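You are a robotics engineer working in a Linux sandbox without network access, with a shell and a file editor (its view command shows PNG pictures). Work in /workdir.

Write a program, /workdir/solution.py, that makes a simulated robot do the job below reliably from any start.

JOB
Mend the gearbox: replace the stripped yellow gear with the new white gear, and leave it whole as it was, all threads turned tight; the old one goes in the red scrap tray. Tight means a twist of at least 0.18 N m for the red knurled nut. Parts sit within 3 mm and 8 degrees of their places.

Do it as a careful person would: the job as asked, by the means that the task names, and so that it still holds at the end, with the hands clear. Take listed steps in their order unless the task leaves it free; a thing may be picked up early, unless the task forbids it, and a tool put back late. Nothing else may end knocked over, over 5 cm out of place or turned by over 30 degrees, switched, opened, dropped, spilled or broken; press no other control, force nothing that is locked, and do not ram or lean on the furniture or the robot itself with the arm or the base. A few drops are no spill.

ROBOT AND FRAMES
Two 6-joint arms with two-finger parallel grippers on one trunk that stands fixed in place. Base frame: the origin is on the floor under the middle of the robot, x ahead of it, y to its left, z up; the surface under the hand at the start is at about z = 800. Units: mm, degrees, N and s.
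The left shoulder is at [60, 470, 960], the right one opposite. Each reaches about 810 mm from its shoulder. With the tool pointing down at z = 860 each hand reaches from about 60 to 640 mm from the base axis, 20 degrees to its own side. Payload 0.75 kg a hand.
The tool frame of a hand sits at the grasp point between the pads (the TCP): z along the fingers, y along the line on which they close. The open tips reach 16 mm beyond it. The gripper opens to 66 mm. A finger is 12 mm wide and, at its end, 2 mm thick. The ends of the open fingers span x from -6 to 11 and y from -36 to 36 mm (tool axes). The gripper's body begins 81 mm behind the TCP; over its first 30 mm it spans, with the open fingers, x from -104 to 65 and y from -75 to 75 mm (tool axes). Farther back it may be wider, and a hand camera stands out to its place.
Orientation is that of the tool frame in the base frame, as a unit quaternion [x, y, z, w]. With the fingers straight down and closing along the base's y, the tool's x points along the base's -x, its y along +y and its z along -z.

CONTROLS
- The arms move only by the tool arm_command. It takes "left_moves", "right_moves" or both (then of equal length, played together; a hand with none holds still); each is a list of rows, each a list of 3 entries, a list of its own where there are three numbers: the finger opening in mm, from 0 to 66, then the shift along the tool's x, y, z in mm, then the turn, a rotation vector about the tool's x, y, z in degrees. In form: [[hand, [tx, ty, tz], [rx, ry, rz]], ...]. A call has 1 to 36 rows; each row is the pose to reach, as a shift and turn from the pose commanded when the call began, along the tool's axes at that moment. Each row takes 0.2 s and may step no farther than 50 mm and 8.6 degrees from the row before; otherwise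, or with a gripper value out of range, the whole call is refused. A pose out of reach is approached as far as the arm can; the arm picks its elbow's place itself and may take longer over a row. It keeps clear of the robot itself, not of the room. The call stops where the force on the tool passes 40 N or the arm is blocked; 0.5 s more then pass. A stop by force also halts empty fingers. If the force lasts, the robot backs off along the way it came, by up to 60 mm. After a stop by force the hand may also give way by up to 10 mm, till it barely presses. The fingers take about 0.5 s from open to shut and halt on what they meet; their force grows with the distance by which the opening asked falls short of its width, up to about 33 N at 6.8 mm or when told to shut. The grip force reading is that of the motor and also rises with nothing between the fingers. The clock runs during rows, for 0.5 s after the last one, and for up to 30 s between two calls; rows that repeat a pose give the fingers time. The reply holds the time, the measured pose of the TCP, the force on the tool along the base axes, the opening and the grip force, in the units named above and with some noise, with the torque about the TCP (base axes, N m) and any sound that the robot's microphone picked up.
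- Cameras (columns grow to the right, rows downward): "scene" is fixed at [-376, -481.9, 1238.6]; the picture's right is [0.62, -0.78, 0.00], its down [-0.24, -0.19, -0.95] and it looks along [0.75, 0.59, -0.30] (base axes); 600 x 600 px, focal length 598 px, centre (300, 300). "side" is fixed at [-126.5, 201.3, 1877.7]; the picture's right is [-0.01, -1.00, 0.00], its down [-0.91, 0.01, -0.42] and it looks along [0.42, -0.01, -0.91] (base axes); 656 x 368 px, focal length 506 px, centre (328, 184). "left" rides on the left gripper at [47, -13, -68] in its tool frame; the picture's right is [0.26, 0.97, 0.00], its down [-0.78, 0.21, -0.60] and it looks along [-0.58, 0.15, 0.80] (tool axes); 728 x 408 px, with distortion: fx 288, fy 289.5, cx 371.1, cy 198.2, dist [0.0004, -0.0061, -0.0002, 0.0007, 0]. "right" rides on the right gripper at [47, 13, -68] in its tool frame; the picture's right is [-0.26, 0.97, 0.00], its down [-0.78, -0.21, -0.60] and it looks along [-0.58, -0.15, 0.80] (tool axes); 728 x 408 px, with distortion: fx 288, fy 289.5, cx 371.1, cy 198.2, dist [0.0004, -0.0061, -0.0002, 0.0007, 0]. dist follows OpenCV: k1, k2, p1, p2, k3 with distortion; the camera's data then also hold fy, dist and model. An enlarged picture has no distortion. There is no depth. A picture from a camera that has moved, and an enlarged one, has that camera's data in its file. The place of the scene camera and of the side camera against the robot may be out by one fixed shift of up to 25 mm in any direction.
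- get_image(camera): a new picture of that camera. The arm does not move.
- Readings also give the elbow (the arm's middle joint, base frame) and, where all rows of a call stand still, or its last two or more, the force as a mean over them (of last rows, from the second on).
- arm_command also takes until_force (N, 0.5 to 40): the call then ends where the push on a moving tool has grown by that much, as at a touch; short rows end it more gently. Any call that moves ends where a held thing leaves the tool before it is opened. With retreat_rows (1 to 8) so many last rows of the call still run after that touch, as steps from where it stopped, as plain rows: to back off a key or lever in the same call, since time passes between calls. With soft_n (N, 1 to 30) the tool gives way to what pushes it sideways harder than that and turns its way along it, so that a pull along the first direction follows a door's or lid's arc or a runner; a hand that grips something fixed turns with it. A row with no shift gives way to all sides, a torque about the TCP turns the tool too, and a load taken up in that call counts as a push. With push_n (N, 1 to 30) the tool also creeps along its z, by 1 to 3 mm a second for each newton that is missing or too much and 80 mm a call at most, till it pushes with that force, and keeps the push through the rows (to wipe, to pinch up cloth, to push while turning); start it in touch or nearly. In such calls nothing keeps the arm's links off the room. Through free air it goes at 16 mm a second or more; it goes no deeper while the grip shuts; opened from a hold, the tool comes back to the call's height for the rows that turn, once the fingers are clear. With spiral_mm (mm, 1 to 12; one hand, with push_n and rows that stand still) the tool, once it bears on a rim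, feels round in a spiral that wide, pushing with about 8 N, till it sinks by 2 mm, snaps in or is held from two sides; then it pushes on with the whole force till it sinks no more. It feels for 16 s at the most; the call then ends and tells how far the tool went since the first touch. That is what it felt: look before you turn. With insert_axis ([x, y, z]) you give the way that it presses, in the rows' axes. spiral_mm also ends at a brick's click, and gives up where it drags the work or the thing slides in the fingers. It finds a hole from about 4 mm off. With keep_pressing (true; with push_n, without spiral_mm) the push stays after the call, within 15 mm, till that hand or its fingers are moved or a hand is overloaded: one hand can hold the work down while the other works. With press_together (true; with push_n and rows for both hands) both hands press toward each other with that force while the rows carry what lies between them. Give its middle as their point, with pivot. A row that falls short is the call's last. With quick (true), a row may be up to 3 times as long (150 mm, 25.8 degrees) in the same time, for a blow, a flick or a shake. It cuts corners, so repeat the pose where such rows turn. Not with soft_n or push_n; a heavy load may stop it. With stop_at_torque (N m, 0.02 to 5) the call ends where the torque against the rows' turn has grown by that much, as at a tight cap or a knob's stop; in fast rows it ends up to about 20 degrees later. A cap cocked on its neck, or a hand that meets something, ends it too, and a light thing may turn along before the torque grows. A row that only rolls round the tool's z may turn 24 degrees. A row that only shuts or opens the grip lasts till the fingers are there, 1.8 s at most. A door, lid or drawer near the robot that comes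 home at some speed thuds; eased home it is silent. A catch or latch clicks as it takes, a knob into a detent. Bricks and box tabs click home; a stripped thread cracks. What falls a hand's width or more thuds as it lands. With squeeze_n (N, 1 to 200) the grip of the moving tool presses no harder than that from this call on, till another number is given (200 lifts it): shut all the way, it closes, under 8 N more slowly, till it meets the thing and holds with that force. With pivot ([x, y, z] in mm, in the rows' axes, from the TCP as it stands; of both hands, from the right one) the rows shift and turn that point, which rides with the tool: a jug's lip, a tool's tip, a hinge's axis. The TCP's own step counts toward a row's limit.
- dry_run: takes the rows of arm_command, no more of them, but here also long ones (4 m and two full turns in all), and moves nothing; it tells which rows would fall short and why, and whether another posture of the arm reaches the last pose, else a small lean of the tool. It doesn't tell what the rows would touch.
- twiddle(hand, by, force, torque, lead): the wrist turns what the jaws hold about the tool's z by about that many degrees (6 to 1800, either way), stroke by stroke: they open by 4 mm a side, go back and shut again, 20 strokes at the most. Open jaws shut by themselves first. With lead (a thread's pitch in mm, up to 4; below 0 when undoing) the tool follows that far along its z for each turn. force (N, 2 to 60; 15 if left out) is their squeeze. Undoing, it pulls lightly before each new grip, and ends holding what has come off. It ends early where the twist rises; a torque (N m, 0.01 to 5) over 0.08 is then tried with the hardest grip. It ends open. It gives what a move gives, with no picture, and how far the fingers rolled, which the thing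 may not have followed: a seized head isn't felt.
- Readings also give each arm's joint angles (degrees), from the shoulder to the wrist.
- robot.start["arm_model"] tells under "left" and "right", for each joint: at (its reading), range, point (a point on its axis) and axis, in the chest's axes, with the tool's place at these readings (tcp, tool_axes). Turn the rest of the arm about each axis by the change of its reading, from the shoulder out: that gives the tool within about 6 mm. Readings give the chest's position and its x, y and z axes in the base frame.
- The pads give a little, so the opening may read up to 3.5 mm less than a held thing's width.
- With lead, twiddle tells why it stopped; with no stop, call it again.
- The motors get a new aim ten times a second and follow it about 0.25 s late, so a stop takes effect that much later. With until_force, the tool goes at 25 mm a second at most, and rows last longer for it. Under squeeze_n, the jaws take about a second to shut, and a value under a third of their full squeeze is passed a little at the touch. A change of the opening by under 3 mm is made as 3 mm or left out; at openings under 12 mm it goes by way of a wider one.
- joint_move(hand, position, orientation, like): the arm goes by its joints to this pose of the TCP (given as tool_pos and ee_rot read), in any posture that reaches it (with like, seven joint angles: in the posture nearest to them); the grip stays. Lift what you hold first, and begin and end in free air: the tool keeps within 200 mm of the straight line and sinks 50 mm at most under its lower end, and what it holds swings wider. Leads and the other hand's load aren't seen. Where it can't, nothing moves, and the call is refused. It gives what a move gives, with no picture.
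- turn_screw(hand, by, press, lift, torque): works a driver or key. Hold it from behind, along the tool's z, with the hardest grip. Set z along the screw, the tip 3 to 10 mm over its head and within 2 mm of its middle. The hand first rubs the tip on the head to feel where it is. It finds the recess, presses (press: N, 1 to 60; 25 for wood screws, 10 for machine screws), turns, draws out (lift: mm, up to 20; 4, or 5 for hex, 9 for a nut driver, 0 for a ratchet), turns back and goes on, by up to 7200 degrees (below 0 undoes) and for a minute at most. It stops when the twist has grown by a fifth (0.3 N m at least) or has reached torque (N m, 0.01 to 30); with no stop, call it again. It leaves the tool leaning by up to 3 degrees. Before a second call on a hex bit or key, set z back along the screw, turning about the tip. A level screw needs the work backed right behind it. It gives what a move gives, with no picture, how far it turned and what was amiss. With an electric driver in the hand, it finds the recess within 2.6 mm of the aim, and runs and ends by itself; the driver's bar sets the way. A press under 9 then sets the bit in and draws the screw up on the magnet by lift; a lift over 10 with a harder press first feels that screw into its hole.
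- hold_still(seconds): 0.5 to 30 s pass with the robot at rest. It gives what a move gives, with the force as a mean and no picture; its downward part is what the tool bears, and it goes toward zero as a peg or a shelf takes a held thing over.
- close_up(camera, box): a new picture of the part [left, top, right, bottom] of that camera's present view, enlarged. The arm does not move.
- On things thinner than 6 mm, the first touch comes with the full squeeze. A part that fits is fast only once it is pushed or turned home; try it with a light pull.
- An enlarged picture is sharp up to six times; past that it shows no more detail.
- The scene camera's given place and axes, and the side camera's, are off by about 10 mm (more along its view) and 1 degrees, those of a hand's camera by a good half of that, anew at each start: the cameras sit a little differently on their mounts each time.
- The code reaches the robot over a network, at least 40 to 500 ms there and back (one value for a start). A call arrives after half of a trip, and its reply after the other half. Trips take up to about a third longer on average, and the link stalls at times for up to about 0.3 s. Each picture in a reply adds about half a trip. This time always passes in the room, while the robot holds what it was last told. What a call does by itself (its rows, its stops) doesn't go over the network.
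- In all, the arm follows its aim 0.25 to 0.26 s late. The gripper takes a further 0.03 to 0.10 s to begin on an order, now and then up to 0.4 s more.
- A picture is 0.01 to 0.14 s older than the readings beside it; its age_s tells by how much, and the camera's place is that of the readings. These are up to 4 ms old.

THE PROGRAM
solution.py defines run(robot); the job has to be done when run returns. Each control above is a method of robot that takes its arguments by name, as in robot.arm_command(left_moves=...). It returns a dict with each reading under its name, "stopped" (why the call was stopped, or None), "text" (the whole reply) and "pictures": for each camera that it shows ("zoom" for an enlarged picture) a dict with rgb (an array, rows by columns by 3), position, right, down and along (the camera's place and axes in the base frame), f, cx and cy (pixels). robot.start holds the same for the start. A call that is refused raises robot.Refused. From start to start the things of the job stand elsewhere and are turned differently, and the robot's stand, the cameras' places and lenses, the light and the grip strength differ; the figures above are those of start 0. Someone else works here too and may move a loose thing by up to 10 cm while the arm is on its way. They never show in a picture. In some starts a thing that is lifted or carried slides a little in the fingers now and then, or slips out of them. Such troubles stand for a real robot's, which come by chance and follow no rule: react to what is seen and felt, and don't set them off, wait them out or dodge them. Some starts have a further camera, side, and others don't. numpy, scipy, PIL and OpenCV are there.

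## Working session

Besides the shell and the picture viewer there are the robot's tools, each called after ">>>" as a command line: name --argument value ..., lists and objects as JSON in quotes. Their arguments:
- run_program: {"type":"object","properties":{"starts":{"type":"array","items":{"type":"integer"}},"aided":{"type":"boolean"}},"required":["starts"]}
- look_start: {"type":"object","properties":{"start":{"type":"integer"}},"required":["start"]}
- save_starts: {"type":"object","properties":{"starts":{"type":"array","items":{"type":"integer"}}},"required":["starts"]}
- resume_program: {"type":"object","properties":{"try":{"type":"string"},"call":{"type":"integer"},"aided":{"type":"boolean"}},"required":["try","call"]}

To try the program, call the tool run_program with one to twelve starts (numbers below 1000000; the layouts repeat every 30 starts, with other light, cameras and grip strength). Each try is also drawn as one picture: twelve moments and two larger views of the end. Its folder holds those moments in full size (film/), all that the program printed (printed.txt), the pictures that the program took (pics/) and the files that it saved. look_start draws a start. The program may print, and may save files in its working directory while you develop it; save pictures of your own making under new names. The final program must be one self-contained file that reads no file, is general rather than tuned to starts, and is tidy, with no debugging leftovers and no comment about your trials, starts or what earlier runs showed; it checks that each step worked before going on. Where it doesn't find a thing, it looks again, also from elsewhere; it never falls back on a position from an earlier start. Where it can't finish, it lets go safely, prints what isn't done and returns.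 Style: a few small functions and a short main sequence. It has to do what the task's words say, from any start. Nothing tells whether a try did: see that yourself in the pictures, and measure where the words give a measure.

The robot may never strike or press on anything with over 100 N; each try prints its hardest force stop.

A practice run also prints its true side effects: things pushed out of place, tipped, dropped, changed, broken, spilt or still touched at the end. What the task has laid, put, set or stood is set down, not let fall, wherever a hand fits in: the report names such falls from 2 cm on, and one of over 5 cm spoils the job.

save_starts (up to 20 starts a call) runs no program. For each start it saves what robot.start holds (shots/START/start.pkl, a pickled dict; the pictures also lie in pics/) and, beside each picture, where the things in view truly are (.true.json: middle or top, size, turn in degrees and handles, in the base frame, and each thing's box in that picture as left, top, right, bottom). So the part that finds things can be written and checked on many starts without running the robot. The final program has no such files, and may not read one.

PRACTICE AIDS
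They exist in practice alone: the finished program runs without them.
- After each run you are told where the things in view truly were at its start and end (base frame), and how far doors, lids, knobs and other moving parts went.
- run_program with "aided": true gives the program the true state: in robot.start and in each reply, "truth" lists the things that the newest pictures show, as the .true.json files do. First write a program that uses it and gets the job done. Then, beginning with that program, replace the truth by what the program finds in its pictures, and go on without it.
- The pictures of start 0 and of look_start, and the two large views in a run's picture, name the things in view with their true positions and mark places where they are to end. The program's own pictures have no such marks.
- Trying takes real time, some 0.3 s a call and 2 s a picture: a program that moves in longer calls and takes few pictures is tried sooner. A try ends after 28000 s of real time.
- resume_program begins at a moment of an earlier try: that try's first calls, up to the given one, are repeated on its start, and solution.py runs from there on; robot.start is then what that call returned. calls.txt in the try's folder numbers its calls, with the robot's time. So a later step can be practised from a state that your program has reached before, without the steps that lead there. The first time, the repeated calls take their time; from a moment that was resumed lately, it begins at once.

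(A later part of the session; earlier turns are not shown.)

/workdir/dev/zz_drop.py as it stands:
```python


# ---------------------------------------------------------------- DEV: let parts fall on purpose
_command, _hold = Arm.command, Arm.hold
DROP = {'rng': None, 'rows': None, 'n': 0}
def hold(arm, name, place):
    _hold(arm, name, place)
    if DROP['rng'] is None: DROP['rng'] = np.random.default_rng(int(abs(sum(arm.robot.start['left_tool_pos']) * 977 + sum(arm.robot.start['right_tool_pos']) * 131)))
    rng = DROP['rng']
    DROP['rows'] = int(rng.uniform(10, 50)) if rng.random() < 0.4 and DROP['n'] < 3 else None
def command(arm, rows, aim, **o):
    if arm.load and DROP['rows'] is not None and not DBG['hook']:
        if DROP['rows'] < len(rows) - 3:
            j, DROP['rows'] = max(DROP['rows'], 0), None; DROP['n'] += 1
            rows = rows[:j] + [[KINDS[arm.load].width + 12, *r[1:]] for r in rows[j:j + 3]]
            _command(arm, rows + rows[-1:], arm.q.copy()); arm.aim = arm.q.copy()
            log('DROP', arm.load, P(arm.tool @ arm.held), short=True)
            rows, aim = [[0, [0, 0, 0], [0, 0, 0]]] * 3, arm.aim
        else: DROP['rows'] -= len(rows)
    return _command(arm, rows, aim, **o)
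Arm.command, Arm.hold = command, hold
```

```bash
cd /workdir; export OMP_NUM_THREADS=1; awk '$1>=270 && $1<=312' runs/029_start170/log.txt | cut -c1-140; echo;  awk '$1>=170 && $1<=207' runs/029_start144/log.txt | cut -c1-140
```

```text
270    touch [ 0.1 -0.8 -0.5 -0.1 -0.2  0.1] F[ 1.3 -1.3 -1. ] M-0.05 w21.6
270   feel_past -> True
270   feel_past off [ 0.1 -0.8  9.  -0.1 -0.2  0.1]
271    touch [ 0.2 -0.9  8.9 -1.  -0.6  0.2] F[ 5.  -7.9  9.6] M0.00 w21.6
272    touch [-0.3  0.7  0.8 -0.1 -0.1  0.1] F[ 0.2  0.1 -1.1] M0.02 w21.6
273    touch [ 0.2 -0.9  0.7 -0.2 -0.2  0.2] F[-0.3  0.6 -1.1] M-0.03 w21.6
274    touch [-1.   0.9 -3.5 -0.1  0.1  0. ] F[-0.7  2.3 -2. ] M-0.03 w21.6
274   feel_past -> True
275   move err [-0.2  0.3  2.8  0.   0.1 -0. ] F[-6.6  8.3 -2.8] M-0.03 w21.6 slack 20
276   release -> (396.7 5.5 881.0 y-93.8 t0.7)
279   find -> box 0.90 (395.3 6.6 807.6 y-93.7 t0.7) d[-0.4  0.  -1.4]
279   level -> left lean [-2.4 -1.3  2.2] rise 1.6
279   find -> bar 0.98 (394.8 8.4 881.3 y-93.6 t0.2) d[-0.   0.2  0.3]
279   check_mounted -> bar 0.3  
279  done: refit the bar
279  take nut left tool (318.6 204.9 830.6 y-151.3 t5.0) 
282   spots red 1.28[322 208   0]
283   find -> nut 0.95 (320.4 206.8 811.1 y164.3 t0.6) d[-1.6 -1.2  1.9]
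285   spots red 1.28[322 206   0]
286   find -> nut 0.93 (320.4 205.5 810.5 y163.8 t0.5) d[-1.6 -0.5 -0.5]
288   reach_round -> part (320.4 205.5 810.5 y148.8 t0.0) tool (319.6 204.7 832.1 y-151.3 t4.9) 
290   move err [-0.4  0.2 -0.3 -0.   0.1 -0.1] F[ 0.1  1.4 -1. ] M-0.02 w25.2 slack 217
290  take -> F[ 0.1  1.4 -1. ] M-0.02 w25.2
290  slip_on nut
294   find -> nut 0.96 (395.6 10.4 908.1 y27.9 t4.2) d[ 0.2  1.1 -6.3]
294   held nut (2.3 0.1 27.9 y58.3 t8.8) change [ 1.6  0.1  6.2 -0.5  3.9 -1.7]
294   find -> box 0.91 (395.2 8.7 809.5 y-93.6 t0.3) d[0.4 0.5 0.5]
294   level -> left lean [-2.7 -1.4  2.2] rise 1.1
297   feel_past off [-0.7  0.2  4.   0.1  0.2  0. ]
298    touch [ 1.5 -0.3 -0.1 -0.1 -0.4  0.3] F[ 3.  -3.5  0.7] M-0.03 w25.2
298   feel_past -> True
299   move err [ 0.3  0.4  5.  -0.2 -0.2  0.1] F[-2.4  3.9 -0.7] M0.00 w25.2 slack 26
300   release -> (397.0 6.8 898.0 y26.5 t0.7)
302   find -> box 0.91 (394.0 7.1 807.0 y-93.9 t0.5) d[-0.9 -1.  -2. ]
302   level -> left lean [-2.3 -1.3  2.2] rise 3.1
303   find -> nut 0.13 (392.3 10.5 902.2 y-83.3 t0.2) d[-2.3  2.5 12.2]
305   find -> box 0.88 (395.0 8.4 810.0 y-93.4 t0.2) d[0.4 0.3 1. ]
305   level -> left lean [-2.  -1.3  2.2] rise 2.1
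306   find -> nut 0.14 (397.2 8.7 886.7 y-94.0 t0.3) d[ 1.6  0.1 -3.3]
306   MISSING nut [('slip_on', 1108), ('check_mounted', 1001)]
306  hunt nut
309   candidates -> nut 0.72[ 368 -142    0] 0.67[ 436 -140    0] 0.61[ 410 -140    0]
312   spots red 0.75[ 364 -148    0] 0.63[ 410 -146    0] 0.58[ 370 -186    0]

172   reach_round -> part (419.0 206.6 814.3 y-12.6 t0.0) tool (417.6 203.6 830.8 y77.1 t0.2) 
174   move err [-1.1  0.5 -1.  -0.   0.   0.2] F[-0.3  0.8 -2.1] M0.07 w42.1 slack 133
174  take -> F[-0.3  0.8 -2.1] M0.07 w42.1
174  set_down white ground (368.3 86.1 809.0 y88.0 t0.0)
178   find -> white 0.90 (368.0 86.9 923.4 y-1.8 t0.6) d[0.4 0.5 0.3]
178   held white (4.3 0.1 16.3 y89.8 t0.3) change [ 0.7  0.1 -0.2  0.   0.3  0.1]
180   move err [ 1.2 -1.7  9.4 -0.4 -0.4  0.1] F[-0.3  1.7  9.9] M-0.04 w42.1 slack 93
181   release -> (373.7 81.2 814.5 y-31.9 t1.7)
183   spots grey 1.28[368  82   0]
184   find -> white 0.94 (369.0 83.3 813.9 y-1.8 t0.3) d[1.  1.3 4.7]
184  take white right tool (369.0 83.1 830.8 y-106.8 t15.0) 
189   spots grey 0.65[284 150   0] 0.50[362  70   0]
190   find -> white 0.10 (281.6 144.3 805.3 y-21.4 t0.1) d[-2.4 -5.7 -8.6]
190   MISSING white [('take', 1024), ('reach_round', 1014)]
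190  hunt white
195   candidates -> white 1.29[372  86   0]
198   spots grey 1.26[370  84   0]
199   find -> white 0.93 (369.7 84.2 813.8 y-31.5 t0.4) d[-0.3  0.2  4.8]
199   look_at -> white True (369.7 84.2 813.8 y-31.5 t0.0) 
199  hunt -> (369.7 84.2 813.8 y-31.5 t0.0)
199  take white right tool (369.7 84.0 830.7 y-106.5 t15.0) 
202   move err [ -0.2   6.  -14.8  -1.6   0.2  -0.5] F[ 7.9 13.3  4.7] M0.03 w62.8 slack 2
204   spots grey 0.61[284 154   0] 0.40[362  70   0]
205   find -> white 0.11 (281.5 148.8 804.0 y-24.1 t0.2) d[-2.5 -5.2 -9.8]
205   MISSING white [('take', 1024), ('reach_round', 1014)]
205  hunt white
```

```bash
cd /workdir && wc -l src/*.py && cat mk.sh
```

```text
  153 src/a_geo.py
  112 src/b_parts.py
  183 src/c_see.py
  252 src/d_arm.py
  577 src/e_job.py
   97 src/z_debug.py
 1374 total
cd /workdir
if [ "$1" = final ]; then cat src/[a-y]_*.py > solution.py; else cat src/*.py > solution.py; fi
if [ "$1" = drop ]; then cat dev/zz_drop.py >> solution.py; fi
python3 -m py_compile solution.py && wc -l solution.py
```

```bash
cd /workdir && cat src/e_job.py
```

```text
# ---------------------------------------------------------------- the bench and finding things on it

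class Bench:
    """Where the things were last seen."""

    def __init__(self, robot):
        self.arms = [Arm(robot, 'left'), Arm(robot, 'right')]
        self.loose = {}
        self.mounted = {name: KINDS[name].seat for name in ('black', 'yellow', 'blue', 'bar', 'nut')}
        self.board, self.ends = None, []      # ends: how far the free mat goes on beyond the board, either way
        self.taken = []                       # spots that turned out not to be free

    def place(self, name):
        return self.loose['housing'] @ self.mounted[name] if name in self.mounted else self.loose[name]

    def put(self, name, place):
        """Note that a part is off its shaft, and where."""
        self.mounted.pop(name, None)
        self.loose[name] = place

    def mount(self, name, height=0.0):
        """Note that a part is on its shaft, and how high over its seat."""
        self.loose.pop(name, None)
        self.mounted[name] = up(height) @ KINDS[name].seat

    def height(self, name):
        return self.mounted[name][2, 3] - KINDS[name].seat[2, 3]

    def holder(self):
        return next((arm for arm in self.arms if arm.load), None)

    def call(self, arm):
        """Make room for an arm."""
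        for other in self.arms:
            if other is not arm:
                other.rest()
        return arm

    def gearbox(self):
        shape = Shape().add(KINDS['housing'].shape, np.eye(4))
        for name, place in self.mounted.items():
            part = KINDS[name].shape
            shape.add(part if name == 'bar' else Shape(*part.solids), place)
        return shape

    def obstacles(self, but):
        """Points on all that a hand or a part must keep clear of."""
        points = [apply(self.place(name), KINDS[name].shape.edges[::3, :3])
                  for name in [*self.loose, *self.mounted] if name != but]
        wall = lattice(self.ends, span(120, 15), np.arange(0, 280, 15))
        return np.concatenate(points + [apply(self.board, wall)])

    def within(self, place):
        """Whether a place lies in the stretch of the bench where the job is done."""
        x, y, _ = apply(inv(self.board), place[:3, 3])
        return self.ends[0] + 25 < x < self.ends[1] - 25 and -190 < y < 112

    def ground(self, place):
        """The height of the board or the mat under a place."""
        return BOARD_Z - BOARD_THICKNESS * (beyond(KINDS['board'], apply(inv(self.board), place[:3, 3])) > 0)


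def nearest_yaw(spot, kind, last):
    """A colour spot turned, as far as the thing's symmetry allows, like the thing's last place."""
    return spot @ spin(180 * round(wrap(yaw_of(last) - yaw_of(spot)) / 180) if not kind.pitch else yaw_of(last))


def fit_gearbox(bench, arm, view, guess, half):
    shifts = lattice(span(half, half / 8), span(half, half / 8), span(0.7 * half, 3))
    places, tilt = [guess @ spin(yaw) for yaw in span(half / 2, 2)], 1 if arm.levelled else 4
    return find([view], bench.gearbox(), places, shifts, (10, 10, 10, tilt, tilt, 4))


def sight_housing(bench, arm, view, guess):
    """Fit the gearbox near a guess and level the arm by it."""
    share, place = fit_gearbox(bench, arm, view, guess, 16)
    if share < 0.5:
        return False
    place = arm.level(place)
    bench.loose['housing'] = flat(*apply(place, (0, 0, 70))[:2], BOARD_Z, yaw_of(place))
    return True


def sight(bench, arm, view, name, near, radius):
    """Find a thing that stands within a radius of a place, by its colour and then by its edges."""
    kind = KINDS[name]
    for score, spot in colour_spots([view], kind, near[2, 3], near, radius):
        spot = nearest_yaw(spot, kind, near)
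        if name == 'housing':
            if sight_housing(bench, arm, view, facing_blue(view, spot) if 'blue' in bench.mounted else spot):
                return True
        elif name == 'tray':
            if score > 0.95:
                bench.loose[name] = spot
                return True
        elif score > 0.5:
            shifts = lattice(span(6 if kind.pitch else 40, 1), span(6, 1), span(9, 3)) @ spot[:3, :3].T
            share, place = measure(arm, view, kind, [spot], shifts, 2)
            if share > 0.45:
                bench.loose[name] = flat(*place[:3, 3], yaw_of(place))
                return True
    return False


def facing_blue(view, spot):
    """A colour spot of the housing, turned so that its x axis points to the blue gear."""
    blue = [view.colours(apply(spot, lattice(x + span(25, 2), span(30, 2), 58)))['blue'].sum() for x in (35, -35)]
    return spot @ spin(180 * (blue[1] > blue[0]))


def candidates(bench, name, views):
    """The places on the bench that look most like a thing in any of some views."""
    spots = [spot for view in views for spot in colour_spots([view], KINDS[name], BOARD_Z, bench.board, 600)]
    return sorted((spot for spot in spots if bench.within(spot[1])), key=lambda spot: -spot[0])


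def look_at(bench, arm, name, spot):
    """Have a closer look at a spot for a thing."""
    viewpoint = arm.facing(up(20) @ spot, 260 if name in ('housing', 'tray') else 200)
    return sight(bench, arm, arm.look(viewpoint), name, spot, 50)


def make_sure(bench, arm, name, views):
    """Go and look at what looks like a thing in some views."""
    return any(look_at(bench, arm, name, nearest_yaw(spot, KINDS[name], bench.loose.get(name, spot)))
               for _, spot in candidates(bench, name, views)[:2])


def hunt(bench, name, arms=None):
    """Look for a thing from more and more viewpoints."""
    last = bench.loose.get(name, bench.board)
    for arm in arms or [bench.holder()] * bool(bench.holder()) or sorted(bench.arms, key=lambda a: -a.slack(last @ DOWN)):
        viewpoints = [arm.facing(last, 300, yaw) for yaw in (0, -50 * arm.sign)]
        for viewpoint in viewpoints + [arm.overview(pitch, y) for y in (170, 20) for pitch in PITCHES]:
            if make_sure(bench, arm, name, [bench.call(arm).look(viewpoint)]):
                return
    raise Stuck(f'the {name} cannot be found')


def bare_stretch(board, views, way):
    """From where to where, along the board, the mat shows across its whole width beyond one of its ends."""
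    near = sorted(views, key=lambda view: norm(view.at[:3, 3] - apply(board, (300 * way, 0, 0))))[:3]
    xs = way * np.arange(260, 700, 5)
    lines = apply(board, lattice(xs, span(80, 5), -BOARD_THICKNESS)).reshape(len(xs), -1, 3)
    bare = np.any([view.colours(lines)['mat'] for view in near], 0).mean(1) > 0.85
    if not bare[:20].any():
        return 305 * way, 315 * way
    first = np.argmax(bare)
    return xs[first], xs[first + np.argmin(np.r_[bare[first:], False]) - 1]


def map_board(bench, views):
    """Find the board, and how far the mat is clear beyond each end."""
    boards = colour_spots(views, KINDS['board'], BOARD_Z, flat(350, 0, 0), 300)
    if not boards:
        raise Stuck('the board cannot be found')
    edges, ends = np.transpose([bare_stretch(boards[0][1], views, way) for way in (-1, 1)])
    bench.board, bench.ends = boards[0][1] @ pose((edges.mean(), 0, 0)), ends - edges.mean()


def align(bench, arm):
    """Correct the hand's yaw: seen from a second place, the housing has to stand where it stood."""
    first, start = bench.place('housing'), arm.tool
    if sight(bench, arm, arm.look(pose((0, 120 * arm.sign, 0)) @ start), 'housing', first, 30):
        way, off = gap_between(start, arm.tool)[:3], gap_between(first, bench.place('housing'))[:3]
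        arm.lean[2] += np.clip(np.degrees(np.cross(way, off)[2] / (way @ way)), -8, 8)
        bench.loose['housing'] = pose(start[:3, 3]) @ spin(arm.lean[2]) @ pose(-start[:3, 3]) @ first


def survey(bench):
    """Calibrate both arms and map the board with what stands on it."""
    views = []
    for arm in bench.arms:
        shots = [bench.call(arm).shot(arm.overview(pitch)) for pitch in PITCHES]
        arm.calibrate(shots)
        rough = views + [arm.view(shot) for shot in shots]
        map_board(bench, rough)
        if not make_sure(bench, arm, 'housing', rough):
            hunt(bench, 'housing', [arm])
        align(bench, arm)
        views += [arm.view(shot) for shot in shots]
    map_board(bench, views)
    for name in ('tray', 'white'):
        score, bench.loose[name] = (candidates(bench, name, views) or [(0, bench.board)])[0]
        if score < 1:
            hunt(bench, name)
    return True


# ---------------------------------------------------------------- choosing hands, grips and spots

Goal = namedtuple('Goal', 'what place')       # what: 'seat', 'tray' or 'ground'


def headroom(bench, name, place):
    """How far the hand must be able to lift a part from a place."""
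    above = (inv(bench.place('housing')) @ place)[:3, 3]
    return max(96 - above[2], 15) if norm(above[:2]) < 40 else 30


def best_turn(bench, arm, name, place, grip, obstacles):
    """The cost and the tool pose of the best way to hold a part at a place; a round part may be turned by whole teeth."""
    kind, best = KINDS[name], (np.inf, None)
    hand, lift = hand_shape(kind.width + 19), up(headroom(bench, name, place))
    for yaw in range(0, 360, 30) if kind.pitch else (0,):
        tool = place @ spin(yaw) @ grip
        slack, roll = arm.slack(lift @ tool), abs(wrap(yaw_of(tool @ DOWN) - arm.heading(tool)))
        room = hand.clearance(apply(inv(tool), obstacles)) if 1 < slack < 350 and roll < 165 else 0
        if room > 5:
            cost = 100 / (room - 3) + 40 / min(slack, 40) + tilt_of(tool @ DOWN) / 4 + (roll / 100) ** 2
            best = min(best, (cost, tool), key=lambda b: b[0])
    return best


def ways_to_hold(bench, name, place, obstacles):
    """Cost, arm, grip and tool pose for each arm and grip that can have a part at a place."""
    ways = [(*best_turn(bench, arm, name, place, grip, obstacles), arm, grip)
            for arm in bench.arms for grip in KINDS[name].grips]
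    return [way for way in ways if way[0] < np.inf]


def ways_to_start(bench, name, obstacles):
    arm = bench.holder()
    return [(0, arm.tool, arm, inv(arm.held))] if arm else ways_to_hold(bench, name, bench.place(name), obstacles)


def route(bench, name, ways, place, obstacles):
    """The cheapest of some ways to hold a part that also serves at another place: cost, tool pose and arm."""
    routes = [(cost + best_turn(bench, arm, name, place, grip, obstacles)[0], tool, arm) for cost, tool, arm, grip in ways]
    return min(routes, key=lambda r: r[0], default=(np.inf, None, None))


def free_spots(bench, name, obstacles):
    """Places where a part would lie flat and apart, each with a cost; the roomy ones near the housing come first."""
    kind, spots, obstacles = KINDS[name], [], np.r_[obstacles, [bench.place('tray')[:3, 3]]]
    for yaw in (0,) if kind.pitch else (0, 90, 180, 270):
        along, across, _ = np.abs(apply(spin(yaw), kind.size))
        for x, y, _ in lattice(np.arange(bench.ends[0] + SWEEP, bench.ends[1] - SWEEP, 12), span(84 - across, 12), 0):
            spot = bench.board @ flat(x, y, 0, yaw)
            spot[2, 3] = bench.ground(spot)
            room = beyond(kind, apply(inv(spot), obstacles)).min()
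            if room > 12 and abs(abs(x) - 300) > along + 14 and all(norm(gap_between(spot, m)) > 20 for m in bench.taken):
                spots.append((norm(spot[:2, 3] - bench.place('housing')[:2, 3]) / 60 + 8 * (room < 24), spot))
    return sorted(spots, key=lambda spot: spot[0])


def ground_goal(bench, name, onward=None):
    """A good spot to put a part on; with `onward`, one from which a hand can take it on to there."""
    obstacles = bench.obstacles(name)
    starts = ways_to_start(bench, name, obstacles)
    ends = ways_to_hold(bench, name, onward, obstacles) if onward is not None else []
    best, tried = (np.inf, None), 0
    for cost, spot in free_spots(bench, name, obstacles):
        if tried > 60 or cost > best[0]:
            break
        cost += route(bench, name, starts, spot, obstacles)[0]
        if onward is not None and cost < np.inf:
            cost += route(bench, name, ends, spot, obstacles)[0]
        best, tried = min(best, (cost, spot), key=lambda b: b[0]), tried + (cost < np.inf)
    if best[1] is None:
        raise Stuck(f'no hand can bring the {name} to a free spot')
    return Goal('ground', best[1])


# ---------------------------------------------------------------- handling parts

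def lookout(arm, tool):
    """A pose over a tool pose from which the camera sees what lies under it; a held bar is turned across."""
    across = np.copysign(90, wrap(yaw_of(tool @ DOWN) - arm.heading(tool))) if arm.load == 'bar' else 0
    return flat(*tool[:2, 3], TRAVEL_Z, -across) @ pose(turn=turn_of(tool))


def check_housing(bench, arm, tool, leeway):
    """Look down on the gearbox from over a tool pose and measure it anew; too far off, it asks for a new plan."""
    view = arm.look(lookout(arm, tool))
    last = bench.place('housing')
    if not (sight_housing(bench, arm, view, last) or sight(bench, arm, view, 'housing', last, 130)):
        raise Missing('housing')
    if norm(gap_between(last, bench.place('housing'))) > leeway:
        raise Missing()
    return arm.view(view.shot)


def check_mounted(bench, arm, name, tool):
    """Measure how high over its seat a part sits on its shaft, from a second side if need be."""
    kind = KINDS[name]
    shifts = lattice(span(2, 1), span(2, 1), np.arange(-2, kind.tips[0] - kind.seat[2, 3] + 3, 1.5))
    for yaw in (0, 90):
        view = check_housing(bench, arm, tool @ spin(yaw), 25)
        seat = bench.place('housing') @ kind.seat
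        share, place = measure(arm, view, kind, [seat], shifts, 2)
        off = gap_between(seat, place)
        if share > 0.45 and norm(off[:2]) < 3:
            if abs(off[2] - bench.height(name)) > 2.5:
                bench.mount(name, off[2])
            arm.travel(lookout(arm, tool))
            return off[2]
    bench.put(name, flat(*seat[:2, 3], BOARD_Z, yaw_of(seat)))
    raise Missing(name)


def reach_round(bench, arm, name, tool):
    """Bring the open fingers round a part, looking on the way; `tool` is the grip on it where it was last seen."""
    grip = inv(bench.place(name)) @ tool
    arm.opening = KINDS[name].width + 19
    if name in bench.mounted:
        check_mounted(bench, arm, name, tool)
    else:
        for z in (TRAVEL_Z, tool[2, 3] + 35):
            last = bench.place(name)
            if not sight(bench, arm, arm.look(up(z - (last @ grip)[2, 3]) @ last @ grip), name, last, 130):
                raise Missing(name)
            if norm(gap_between(last, bench.place(name))) > 25:
                raise Missing()
    tool = bench.place(name) @ grip
    arm.settle(arm.within_reach(up(min(20, headroom(bench, name, bench.place(name)))) @ tool), 2.5, 2)
    arm.settle(tool, 1.3)


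def take(bench, arm, name, tool):
    """Grip a part and lift it clear."""
    reach_round(bench, bench.call(arm), name, tool)
    place = bench.place(name)
    arm.grip(0)
    if abs(arm.width - KINDS[name].width) > 4:
        arm.grip(KINDS[name].width + 19)
        raise Missing()
    arm.hold(name, place)
    bench.put(name, place)
    clear = up(headroom(bench, name, place)) @ arm.tool
    arm.move(clear, 5, free=False)
    arm.settle(clear, 2.5, 2)


def holding_pose(bench, arm, place):
    tool = best_turn(bench, arm, arm.load, place, inv(arm.held), bench.obstacles(arm.load))[1]
    if tool is None:
        raise Missing()
    return tool


def rests_on(view, kind, place, goal, inner, outer):
    """Whether a band round a part's footprint shows the tray's floor, or bare board or mat, as its goal asks."""
    spots = lattice(span(100, 3), span(100, 3), 0)
    out = beyond(kind, spots)
    seen = {k: v.sum() for k, v in view.colours(apply(place, spots[(out > inner) & (out < outer)])).items()}
    colour = 'red' if goal.what == 'tray' else 'wood' if goal.place[2, 3] > BOARD_Z - BOARD_THICKNESS / 2 else 'mat'
    return seen[colour] >= 0.85 * sum(seen.values())


def set_down(bench, arm, goal):
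    """Put the held part on the board, the mat or the tray's floor, and see that it lies there."""
    name, kind = arm.load, KINDS[arm.load]
    tool = holding_pose(bench, arm, goal.place)
    places = [pose(shift) @ tool @ arm.held for shift in sorted(lattice(span(10, 5), span(10, 5), 0), key=norm)]
    view = arm.look(lookout(arm, tool))
    place = next((place for place in places if rests_on(view, kind, place, goal, -99, 8)), None)
    if place is None:
        bench.taken.append(goal.place)
        raise Missing('tray' if goal.what == 'tray' else None)
    tool = place @ inv(arm.held)
    arm.travel(up(28) @ tool)
    arm.move(up(-4) @ tool, 4, free=False)
    bench.put(name, up(goal.place[2, 3] - (arm.tool @ arm.held)[2, 3]) @ arm.release())
    arm.move(up(35) @ arm.tool, 8)
    view = arm.look()
    if not sight(bench, arm, view, name, bench.place(name), 40):
        raise Missing(name)
    if goal.what == 'tray' and not rests_on(view.block(bench.place(name), kind.shape.solids), kind, place, goal, 5, 14):
        raise Missing('tray')


def feel_past(arm, mark, push):
    """Lower the held part past a pose on its shaft, aiming at least `push` mm under it and feeling round at a touch."""
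    bias = np.zeros(2)
    for k in range(12):
        probe = bias + (k > 3) * 0.3 * k * np.array([np.cos(2.4 * k), np.sin(2.4 * k)])
        arm.move(pose((*probe, -push - 0.35 * k)) @ mark @ inv(arm.held), 1.5, free=False)
        off = gap_between(mark, arm.tool @ arm.held)
        if off[2] < 0:
            return True
        bias = (bias - 0.5 * (off[:2] - probe + bias)).clip(-4, 4)
    return False


def slip_on(bench, arm, goal):
    """Put the held part over its shaft, down to its seat or its thread; if it won't go, put it down for a new grip."""
    name, kind = arm.load, KINDS[arm.load]
    tool = holding_pose(bench, arm, goal.place)
    turn = inv(goal.place) @ tool @ arm.held
    check_housing(bench, arm, tool, 9)
    seat, tips = bench.place('housing') @ kind.seat @ turn, np.subtract(kind.tips, kind.seat[2, 3])
    over, lowest = up(tips[0]) @ seat @ inv(arm.held), NUT_RISE * (name == 'nut')
    marks = [(max(tip - 2, lowest + 2), 2.5) for tip in tips] + [(z, 5) for z in np.arange(tips[-1] - 13, 12, -10)]
    arm.travel(up(12) @ over)
    arm.settle(up(4) @ over, 1.2)
    if not all(feel_past(arm, up(z) @ seat, push) for z, push in marks):
        arm.move(up(12) @ over, 4, free=False)
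        set_down(bench, arm, ground_goal(bench, name, goal.place))
        raise Missing()
    off = gap_between(seat, arm.tool @ arm.held)
    arm.move(pose((*off[:2] / 2, lowest - 3)) @ seat @ inv(arm.held), 4, free=False)
    arm.release()
    bench.mount(name, lowest)
    arm.move(up(headroom(bench, name, seat)) @ arm.tool, 8)
    if check_mounted(bench, arm, name, tool) > lowest + (1.7 if name == 'nut' else 2.5):
        raise Missing()


def goal_of(bench, name, what):
    if what == 'seat':
        return Goal(what, bench.place('housing') @ KINDS[name].seat)
    return Goal(what, up(TRAY_FLOOR) @ bench.place('tray')) if what == 'tray' else ground_goal(bench, name)


def carry(bench, name, what):
    """Carry a part to its goal, or else to a spot from which the other hand can; tells whether it is there."""
    goal, obstacles = goal_of(bench, name, what), bench.obstacles(name)
    starts = ways_to_start(bench, name, obstacles)
    if route(bench, name, starts, goal.place, obstacles)[0] == np.inf:
        goal = ground_goal(bench, name, goal.place)
    _, tool, arm = route(bench, name, starts, goal.place, obstacles)
    if not arm.load:
        if goal.what == 'tray' and not look_at(bench, bench.call(arm), 'tray', bench.place('tray')):
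            raise Missing('tray')
        take(bench, arm, name, tool)
    put_down = slip_on if goal.what == 'seat' else set_down
    put_down(bench, arm, goal if goal.what == 'ground' else goal_of(bench, name, what))
    return goal.what == what


def persist(bench, attempt, *args):
    """Repeat an attempt till it works, looking for whatever goes missing or slips from the fingers."""
    for _ in range(12):
        try:
            if attempt(bench, *args):
                return
        except Missing as missing:
            name, place = missing.name, missing.place
            if place is not None and norm(gap_between(goal_of(bench, name, 'seat').place, place)[:2]) < 5:
                bench.mount(name)
            elif name:
                if place is not None:
                    bench.put(name, flat(*place[:2, 3], BOARD_Z, yaw_of(place)))
                hunt(bench, name)
    raise Stuck('it does not work, try after try')


# ---------------------------------------------------------------- the nut

NUT, NUT_GRIP = KINDS['nut'], grips(22, pad=0)[0]
STROKE = 290.0
TIGHT = 0.24        # N m: the twist asked for, with a margin for the reading's noise


def nut_pose(bench, arm, yaw):
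    """The tool's pose on the nut: upright, or leaning a little where the arm is at full stretch."""
    tool = flat(*bench.place('nut')[:3, 3], yaw) @ NUT_GRIP
    lean = np.clip(np.degrees((5 - arm.slack(tool)) / WRIST), 0, 4)
    return pose(tool[:3, 3], apply(spin(arm.heading(tool)), (0, -lean, 0))) @ pose(turn=turn_of(tool))


def hand_on_nut(bench):
    """Bring open fingers round the nut, closing across the bar; returns their arm."""
    arm = max(bench.arms, key=lambda arm: arm.slack(bench.place('nut') @ NUT_GRIP))
    heading = arm.heading(bench.place('nut') @ NUT_GRIP)
    yaw = heading + wrap(yaw_of(bench.place('housing')) - heading, 180)
    if arm.slack(nut_pose(bench, arm, yaw)) < 0:
        raise Stuck('no hand reaches the nut')
    arm.opening = 40
    check_mounted(bench, bench.call(arm), 'nut', nut_pose(bench, arm, yaw))
    for height in (12, 2):
        arm.move(up(height) @ nut_pose(bench, arm, yaw), 8)
    return arm


def grip_nut(bench, arm, roll):
    """Open, roll the wrist to an angle, centre the fingers on the nut as the camera shows it, and shut them."""
    arm.grip(40)
    if not arm.roll(roll - arm.q[5], stop_at_torque=0.25):
        raise Missing()
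    last = bench.place('nut')
    share, place = measure(arm, arm.look(), NUT, [last], lattice(span(7, 1), span(7, 1), span(3, 1.5)), 2)
    if share < 0.45:
        raise Missing()
    bench.loose['housing'] = pose(gap_between(last, place)[:3] * [1, 1, 0]) @ bench.place('housing')
    arm.settle(nut_pose(bench, arm, yaw_of(arm.tool @ DOWN)), 1.2)
    arm.grip(0)
    if abs(arm.width - NUT.width) > 2:
        arm.grip(40)
        raise Missing()


def turn_nut(bench, arm, angle, step, **options):
    """Turn the nut with a new grip, keeping count of its height; tells whether it turned all the way."""
    grip_nut(bench, arm, -np.sign(angle) * STROKE / 2 - 15)
    before = arm.q[5]
    done = arm.roll(angle, step, **options)
    bench.mount('nut', np.clip(bench.height('nut') + (before - arm.q[5]) / 360 * NUT_LEAD, 0, NUT_RISE))
    return done


def lift_nut(bench, arm):
    """Lift the gripped nut a little, and keep it if the gearbox stays behind."""
    start, place = arm.tool, bench.place('nut')
    arm.hold('nut', place)
    bench.put('nut', place)
    arm.move(up(8) @ start, 2, free=False)
    view = arm.look()
    share, housing = fit_gearbox(bench, arm, view, bench.place('housing'), 12)
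    if share > 0.5 and gap_between(housing @ NUT.seat, arm.tool @ arm.held)[2] > NUT_RISE + 3:
        return True
    arm.move(start, 2, free=False)
    arm.release()
    bench.mount('nut', NUT_RISE - 0.4 * NUT_LEAD)
    return False


def unscrew(bench):
    """Break the nut loose and run it off; the last stroke spans the thread's end and keeps its grip."""
    if 'nut' not in bench.mounted:
        return True
    arm = hand_on_nut(bench)
    angle = max(NUT_RISE - bench.height('nut'), 0) / NUT_LEAD * 360 + STROKE / 2 - 25
    count = int(np.ceil(angle / STROKE))
    turn_nut(bench, arm, -25, 5)
    if all(turn_nut(bench, arm, -angle / count, 23, stop_at_torque=0.17) for _ in range(count)):
        return lift_nut(bench, arm)
    arm.grip(40)
    return False


def tighten(bench):
    """Run the nut down till it bears, then turn on in small steps; tells whether it is down and tight."""
    if 'nut' not in bench.mounted:
        persist(bench, carry, 'nut', 'seat')
    arm = hand_on_nut(bench)
    friction, best = np.mean(list(arm.twists(3))), [0, 0]
    count = int(NUT_RISE / NUT_LEAD * 360 / STROKE + 4)
    if not all(turn_nut(bench, arm, STROKE, 9, stop_at_torque=0.12) for _ in range(count)):
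        for twist in arm.twists(9):
            best = sorted(best + [twist - friction])[1:]
            if np.mean(best) > TIGHT + 0.06:
                break
    arm.grip(45)
    return np.mean(best) > TIGHT and check_mounted(bench, arm, 'nut', arm.tool) < 1.7


# ---------------------------------------------------------------- the job

def let_go(bench):
    """Set down what is still held and take the hands away."""
    for action in (lambda: bench.holder() and persist(bench, carry, bench.holder().load, 'ground'),
                   *[arm.rest for arm in bench.arms]):
        try:
            action()
        except (Stuck, Missing, bench.arms[0].robot.Refused) as error:
            print('could not clear away:', error)


def run(robot):
    bench = Bench(robot)
    steps = [('find the parts', survey), ('undo the nut', unscrew),
             ('put the nut aside', carry, 'nut', 'ground'), ('put the bar aside', carry, 'bar', 'ground'),
             ('put the blue gear aside', carry, 'blue', 'ground'), ('scrap the yellow gear', carry, 'yellow', 'tray'),
             ('fit the white gear', carry, 'white', 'seat'), ('refit the blue gear', carry, 'blue', 'seat'),
             ('refit the bar', carry, 'bar', 'seat'), ('put the nut on', carry, 'nut', 'seat'), ('tighten the nut', tighten)]
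    for k, (text, *step) in enumerate(steps):
        try:
            persist(bench, *step)
            print('done:', text)
        except (Stuck, robot.Refused) as error:
            print(f'stopped: {error}. Not done:', '; '.join(text for text, *_ in steps[k:]))
            break
    let_go(bench)
```

```bash
cd /workdir && cat src/a_geo.py src/b_parts.py
```

```text
"""Mend the gearbox: take it apart, scrap the yellow gear, fit the white one and build it up again.

Things are found by colour and then measured by fitting their edges in the hand cameras' pictures.
Units are mm and degrees; poses are 4 x 4 matrices in the base frame.
"""
from collections import namedtuple

import cv2
import numpy as np
from numpy.linalg import inv, norm
from scipy.spatial import ConvexHull
from scipy.spatial.transform import Rotation


class Missing(Exception):
    """Things are not as they were thought to be; if one is named, it has to be looked for round a place."""

    def __init__(self, name=None, place=None):
        self.name, self.place = name, place


class Stuck(Exception):
    """The job cannot go on."""


# ---------------------------------------------------------------- poses

def pose(shift=(0, 0, 0), turn=(0, 0, 0)):
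    m = np.eye(4)
    m[:3, :3], m[:3, 3] = Rotation.from_rotvec(turn, degrees=True).as_matrix(), shift
    return m


def flat(x, y, z, yaw=0.0):
    return pose((x, y, z), (0, 0, yaw))


def up(height):
    return pose((0, 0, height))


def spin(yaw):
    return pose(turn=(0, 0, yaw))


def from_axes(axes, shift):
    return pose(shift, Rotation.from_matrix(np.transpose(axes)).as_rotvec(degrees=True))


def camera_pose(picture):
    return from_axes([picture[k] for k in ('right', 'down', 'along')], picture['position'])


def turn_of(m):
    return Rotation.from_matrix(m[:3, :3]).as_rotvec(degrees=True)


def yaw_of(m):
    return np.degrees(np.arctan2(m[1, 0], m[0, 0]))


def tilt_of(m):
    return np.degrees(np.arccos(np.clip(m[2, 2], -1, 1)))


def gap_between(a, b):
    """Shift and turn that take pose a to pose b."""
    return np.r_[b[:3, 3] - a[:3, 3], turn_of(b @ inv(a))]


def wrap(angle, period=360.0):
    return (angle + period / 2) % period - period / 2


def apply(m, points):
    return np.asarray(points, float) @ m[:3, :3].T + m[:3, 3]


def unit(v):
    return v / (norm(v, axis=-1, keepdims=True) + 1e-9)


def circle(radius, z, x=0.0, y=0.0, n=24):
    a = np.arange(n) * 2 * np.pi / n
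    return np.c_[x + radius * np.cos(a), y + radius * np.sin(a), np.full(n, z)]


def lattice(xs, ys, zs):
    return np.stack(np.meshgrid(xs, ys, zs, indexing='ij'), -1).reshape(-1, 3).astype(float)


def span(half, step):
    return np.arange(-(half // step), half // step + 1) * step


# ---------------------------------------------------------------- shapes

class Shape:
    """Edge samples to look for, and convex solids that hide what lies behind them."""

    def __init__(self, *solids):
        self.edges = np.zeros((0, 9))       # point, tangent, outward radius of a rounded edge
        self.solids, self.planes = [], []
        for points in solids:
            self.solid(points)

    def line(self, a, b, bulge=(0, 0, 0), step=2.0):
        a, b = np.array(a, float), np.array(b, float)
        n = max(1, round(norm(b - a) / step))
        points = a + (np.arange(n)[:, None] + 0.5) / n * (b - a)
        self.edges = np.r_[self.edges, np.c_[points, np.tile(np.r_[unit(b - a), bulge], (n, 1))]]

    def loop(self, points, step=2.0):
        for a, b in zip(points, np.roll(points, -1, 0)):
            self.line(a, b, step=step)

    def solid(self, points):
        self.solids.append(points)
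        self.planes.append(np.unique(ConvexHull(points).equations.round(5), axis=0))

    def drum(self, radius, z0, z1, x=0.0):
        self.solid(np.r_[circle(radius, z0, x, n=16), circle(radius, z1, x, n=16)])

    def rod(self, radius, z0, z1, x=0.0):
        for side in (1, -1):
            self.line((x, 0, z0), (x, 0, z1), (0, 0, side * radius), 1.5)
        self.drum(radius, z0, z1, x)

    def add(self, other, place):
        points, tangents, bulge = np.split(other.edges, 3, 1)
        turn = place[:3, :3].T
        self.edges = np.r_[self.edges, np.c_[apply(place, points), tangents @ turn, bulge @ turn]]
        for points in other.solids:
            self.solid(apply(place, points))
        return self

    def outline(self, eye):
        """The edge points and tangents that show from the eye; a rounded edge does only as a silhouette."""
        points, tangents, bulge = np.split(self.edges, 3, 1)
        side = np.cross(tangents, unit(points - eye))
        radius = norm(bulge, axis=1)
        facing = np.sum((unit(side) + tangents) * unit(bulge), 1)
        shows = (norm(side, axis=1) > 0.25) & ((radius == 0) | (np.abs(facing) > 0.72))
        points = points + unit(side) * (np.sign(facing) * radius)[:, None]
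        for planes in self.planes:
            start = points @ planes[:, :3].T + planes[:, 3] + 0.35
            rate = (eye - points) @ planes[:, :3].T
            t = -start / np.where(np.abs(rate) < 1e-9, 1e-9, rate)
            shows &= np.where(rate < 0, t, 0).max(1).clip(0) >= np.where(rate >= 0, t, 1).min(1).clip(None, 1)
        return points[shows], tangents[shows]

    def clearance(self, points):
        return min((points @ planes[:, :3].T + planes[:, 3]).max(1).min() for planes in self.planes)


# ---------------------------------------------------------------- what the things look like

def finger_edges(opening):
    s = Shape()
    for k in (1, -1):
        for a, b, step in (((8, -0.1, 15.55), (-1.26, -0.1, 15.55), 0.8), ((-1.26, -0.1, 15.55), (-17.42, 4.32, -30), 1.6),
                           ((8.7, 2.13, 15), (14.84, 14.96, -15), 1.6)):
            s.line(*(np.array([a, b]) + [0, opening / 2, 0]) * [1, k, 1], step=step)
    return s


def finger_solids(opening):
    finger = np.r_[lattice((-1.3, 8.7), (0, 2), 15.5), lattice((-12, 15), (3, 15), -15),
                   lattice((-20, 20), (5, 26), -38), lattice((-26, 27), (6, 32), -62)]
    return [(finger + [0, opening / 2, 0]) * [1, k, 1] for k in (1, -1)]


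def hand_shape(opening):
    return Shape(*finger_solids(opening), lattice((-35, 35), (-76, 76), (-200, -76)),
                 lattice((-104, 0), (-30, 30), (-200, -81)), lattice((25, 65), (-28, 28), (-200, -55)))


def housing_shape():
    s = Shape(np.r_[lattice((-82, 82), (-37, 37), 33), lattice((-85, 85), (-37, 37), (2, 30)),
                    lattice((-82, 82), (-40, 40), (2, 30))])
    for k in (1, -1):
        s.line((-80, 37 * k, 30), (80, 37 * k, 30), (0, 2.12 * k, 2.12))
        s.line((82 * k, -35, 30), (82 * k, 35, 30), (2.12 * k, 0, 2.12))
        s.rod(6, 35, 71, 68 * k)
        s.loop(circle(5.9, 71.3, 68 * k), 3)
        for j in (1, -1):
            s.loop(circle(3, 33.6, 77 * k, 32 * j, 16))
            s.line((82 * k, 37 * j, 8), (82 * k, 37 * j, 28), (2.12 * k, 2.12 * j, 0))
    for x, z0, z1 in ((-68, 72, 80.5), (-30, 54, 79.5), (0, 45, 90), (30, 54, 80.5), (68, 72, 80.5)):
        s.rod(3, z0, z1 - 1.2, x)
        s.loop(circle(2.1, z1, x, n=12))
        s.loop(circle(3, z1 - 1, x, n=16))
    for x, z in ((0, 44), (30, 53)):
        s.rod(5, 35, z - 1, x)
        s.loop(circle(5, z, x))
    return s


def box_shape(x, y, z):
    s = Shape(lattice((-x, x), (-y, y), (0, z)))
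    for level in (0, z):
        s.loop([(x, y, level), (-x, y, level), (-x, -y, level), (x, -y, level)])
    return s


def bar_shape():
    s = box_shape(79, 11.1, 9)
    for x in (-68, -30, 0, 30, 68):
        s.loop(circle(3.7, 9, x, n=16))
    return s


def cogs(n, root, tip, root_width, tip_width, z):
    r = np.array([root, tip, tip, root])
    a = np.arange(n)[:, None] * 2 * np.pi / n + np.array([-root_width, -tip_width, tip_width, root_width]) / r / 2
    return np.stack([r * np.cos(a), r * np.sin(a), np.full(a.shape, z)], -1).reshape(-1, 3)


def nut_shape():
    s = Shape()
    for z in (4, 16):
        s.loop(cogs(24, 13, 13.5, 2.63, 0.9, z))
    s.loop(circle(3.3, 16))
    s.drum(13.3, 4, 16)
    return s


def gear_shape(top):
    s = Shape()
    for z in (0, 8):
        s.loop(cogs(36, 21.25, 23.75, 2.7, 1.17, z), 1.5)
    s.loop(top, 1.5)
    s.loop(circle(3.3, 18))
    s.drum(23.3, 0, 7.9)
    s.drum(7.3, 8, 17.9)
    return s


DOWN = pose(turn=(0, 180, 0))


def grips(height, leans=(0,), yaws=(0,), pad=3.0):
    """Tool poses in a part's frame that put the pads on its sides."""
    return [spin(yaw) @ pose((0, 0, height - 12), (0, lean, 0)) @ DOWN @ pose((-pad, 0, -12))
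            for lean in leans for yaw in yaws]


# size: half length, half width and the height at which the outline is widest; pitch: the angle between teeth;
# width: what the grip reads on it; seat and tips: its place on the housing and the heights of what goes through it
Kind = namedtuple('Kind', 'shape colour size pitch width grips seat tips', defaults=[None] * 5)
PINION_GEAR, HUB_GEAR = gear_shape(cogs(12, 6.22, 8.72, 2.35, 1.24, 18)), gear_shape(circle(6.95, 18))
GEAR_SIZE, GEAR_GRIPS = (23, 23, 7), grips(16.5, span(20, 5), (0, 15))
KINDS = {
    'board': Kind(None, 'wood', (300, 100, 0)),
    'housing': Kind(housing_shape(), 'slate', (85, 40, 24)),
    'tray': Kind(box_shape(50, 55, 22), 'red', (50, 55, 17)),
    'black': Kind(PINION_GEAR, None, GEAR_SIZE, 30, seat=flat(-30, 0, 35)),
    'yellow': Kind(PINION_GEAR, 'yellow', GEAR_SIZE, 30, 43.5, GEAR_GRIPS, flat(0, 0, 44, 15), (90,)),
    'white': Kind(PINION_GEAR, 'grey', GEAR_SIZE, 30, 43.5, GEAR_GRIPS, flat(0, 0, 44, 15), (90,)),
    'blue': Kind(HUB_GEAR, 'blue', GEAR_SIZE, 10, 43.5, GEAR_GRIPS, flat(30, 0, 53, 15), (80.5,)),
    'bar': Kind(bar_shape(), 'grey', (79, 11, 7), None, 21.4, grips(17, span(10, 5), (0, 180)), flat(0, 0, 72), (90, 80.5)),
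    'nut': Kind(nut_shape(), 'red', (13.5, 13.5, 11), 15, 25.5, grips(21.5, span(10, 5), (0, 15), 0), flat(0, 0, 81), (90,)),
}
BOARD_Z, BOARD_THICKNESS, TRAY_FLOOR = 809.0, 9.0, 4.0
NUT_RISE, NUT_LEAD = 6.0, 1.0       # how far over its seat the nut leaves its thread; how far it rises in a turn
```

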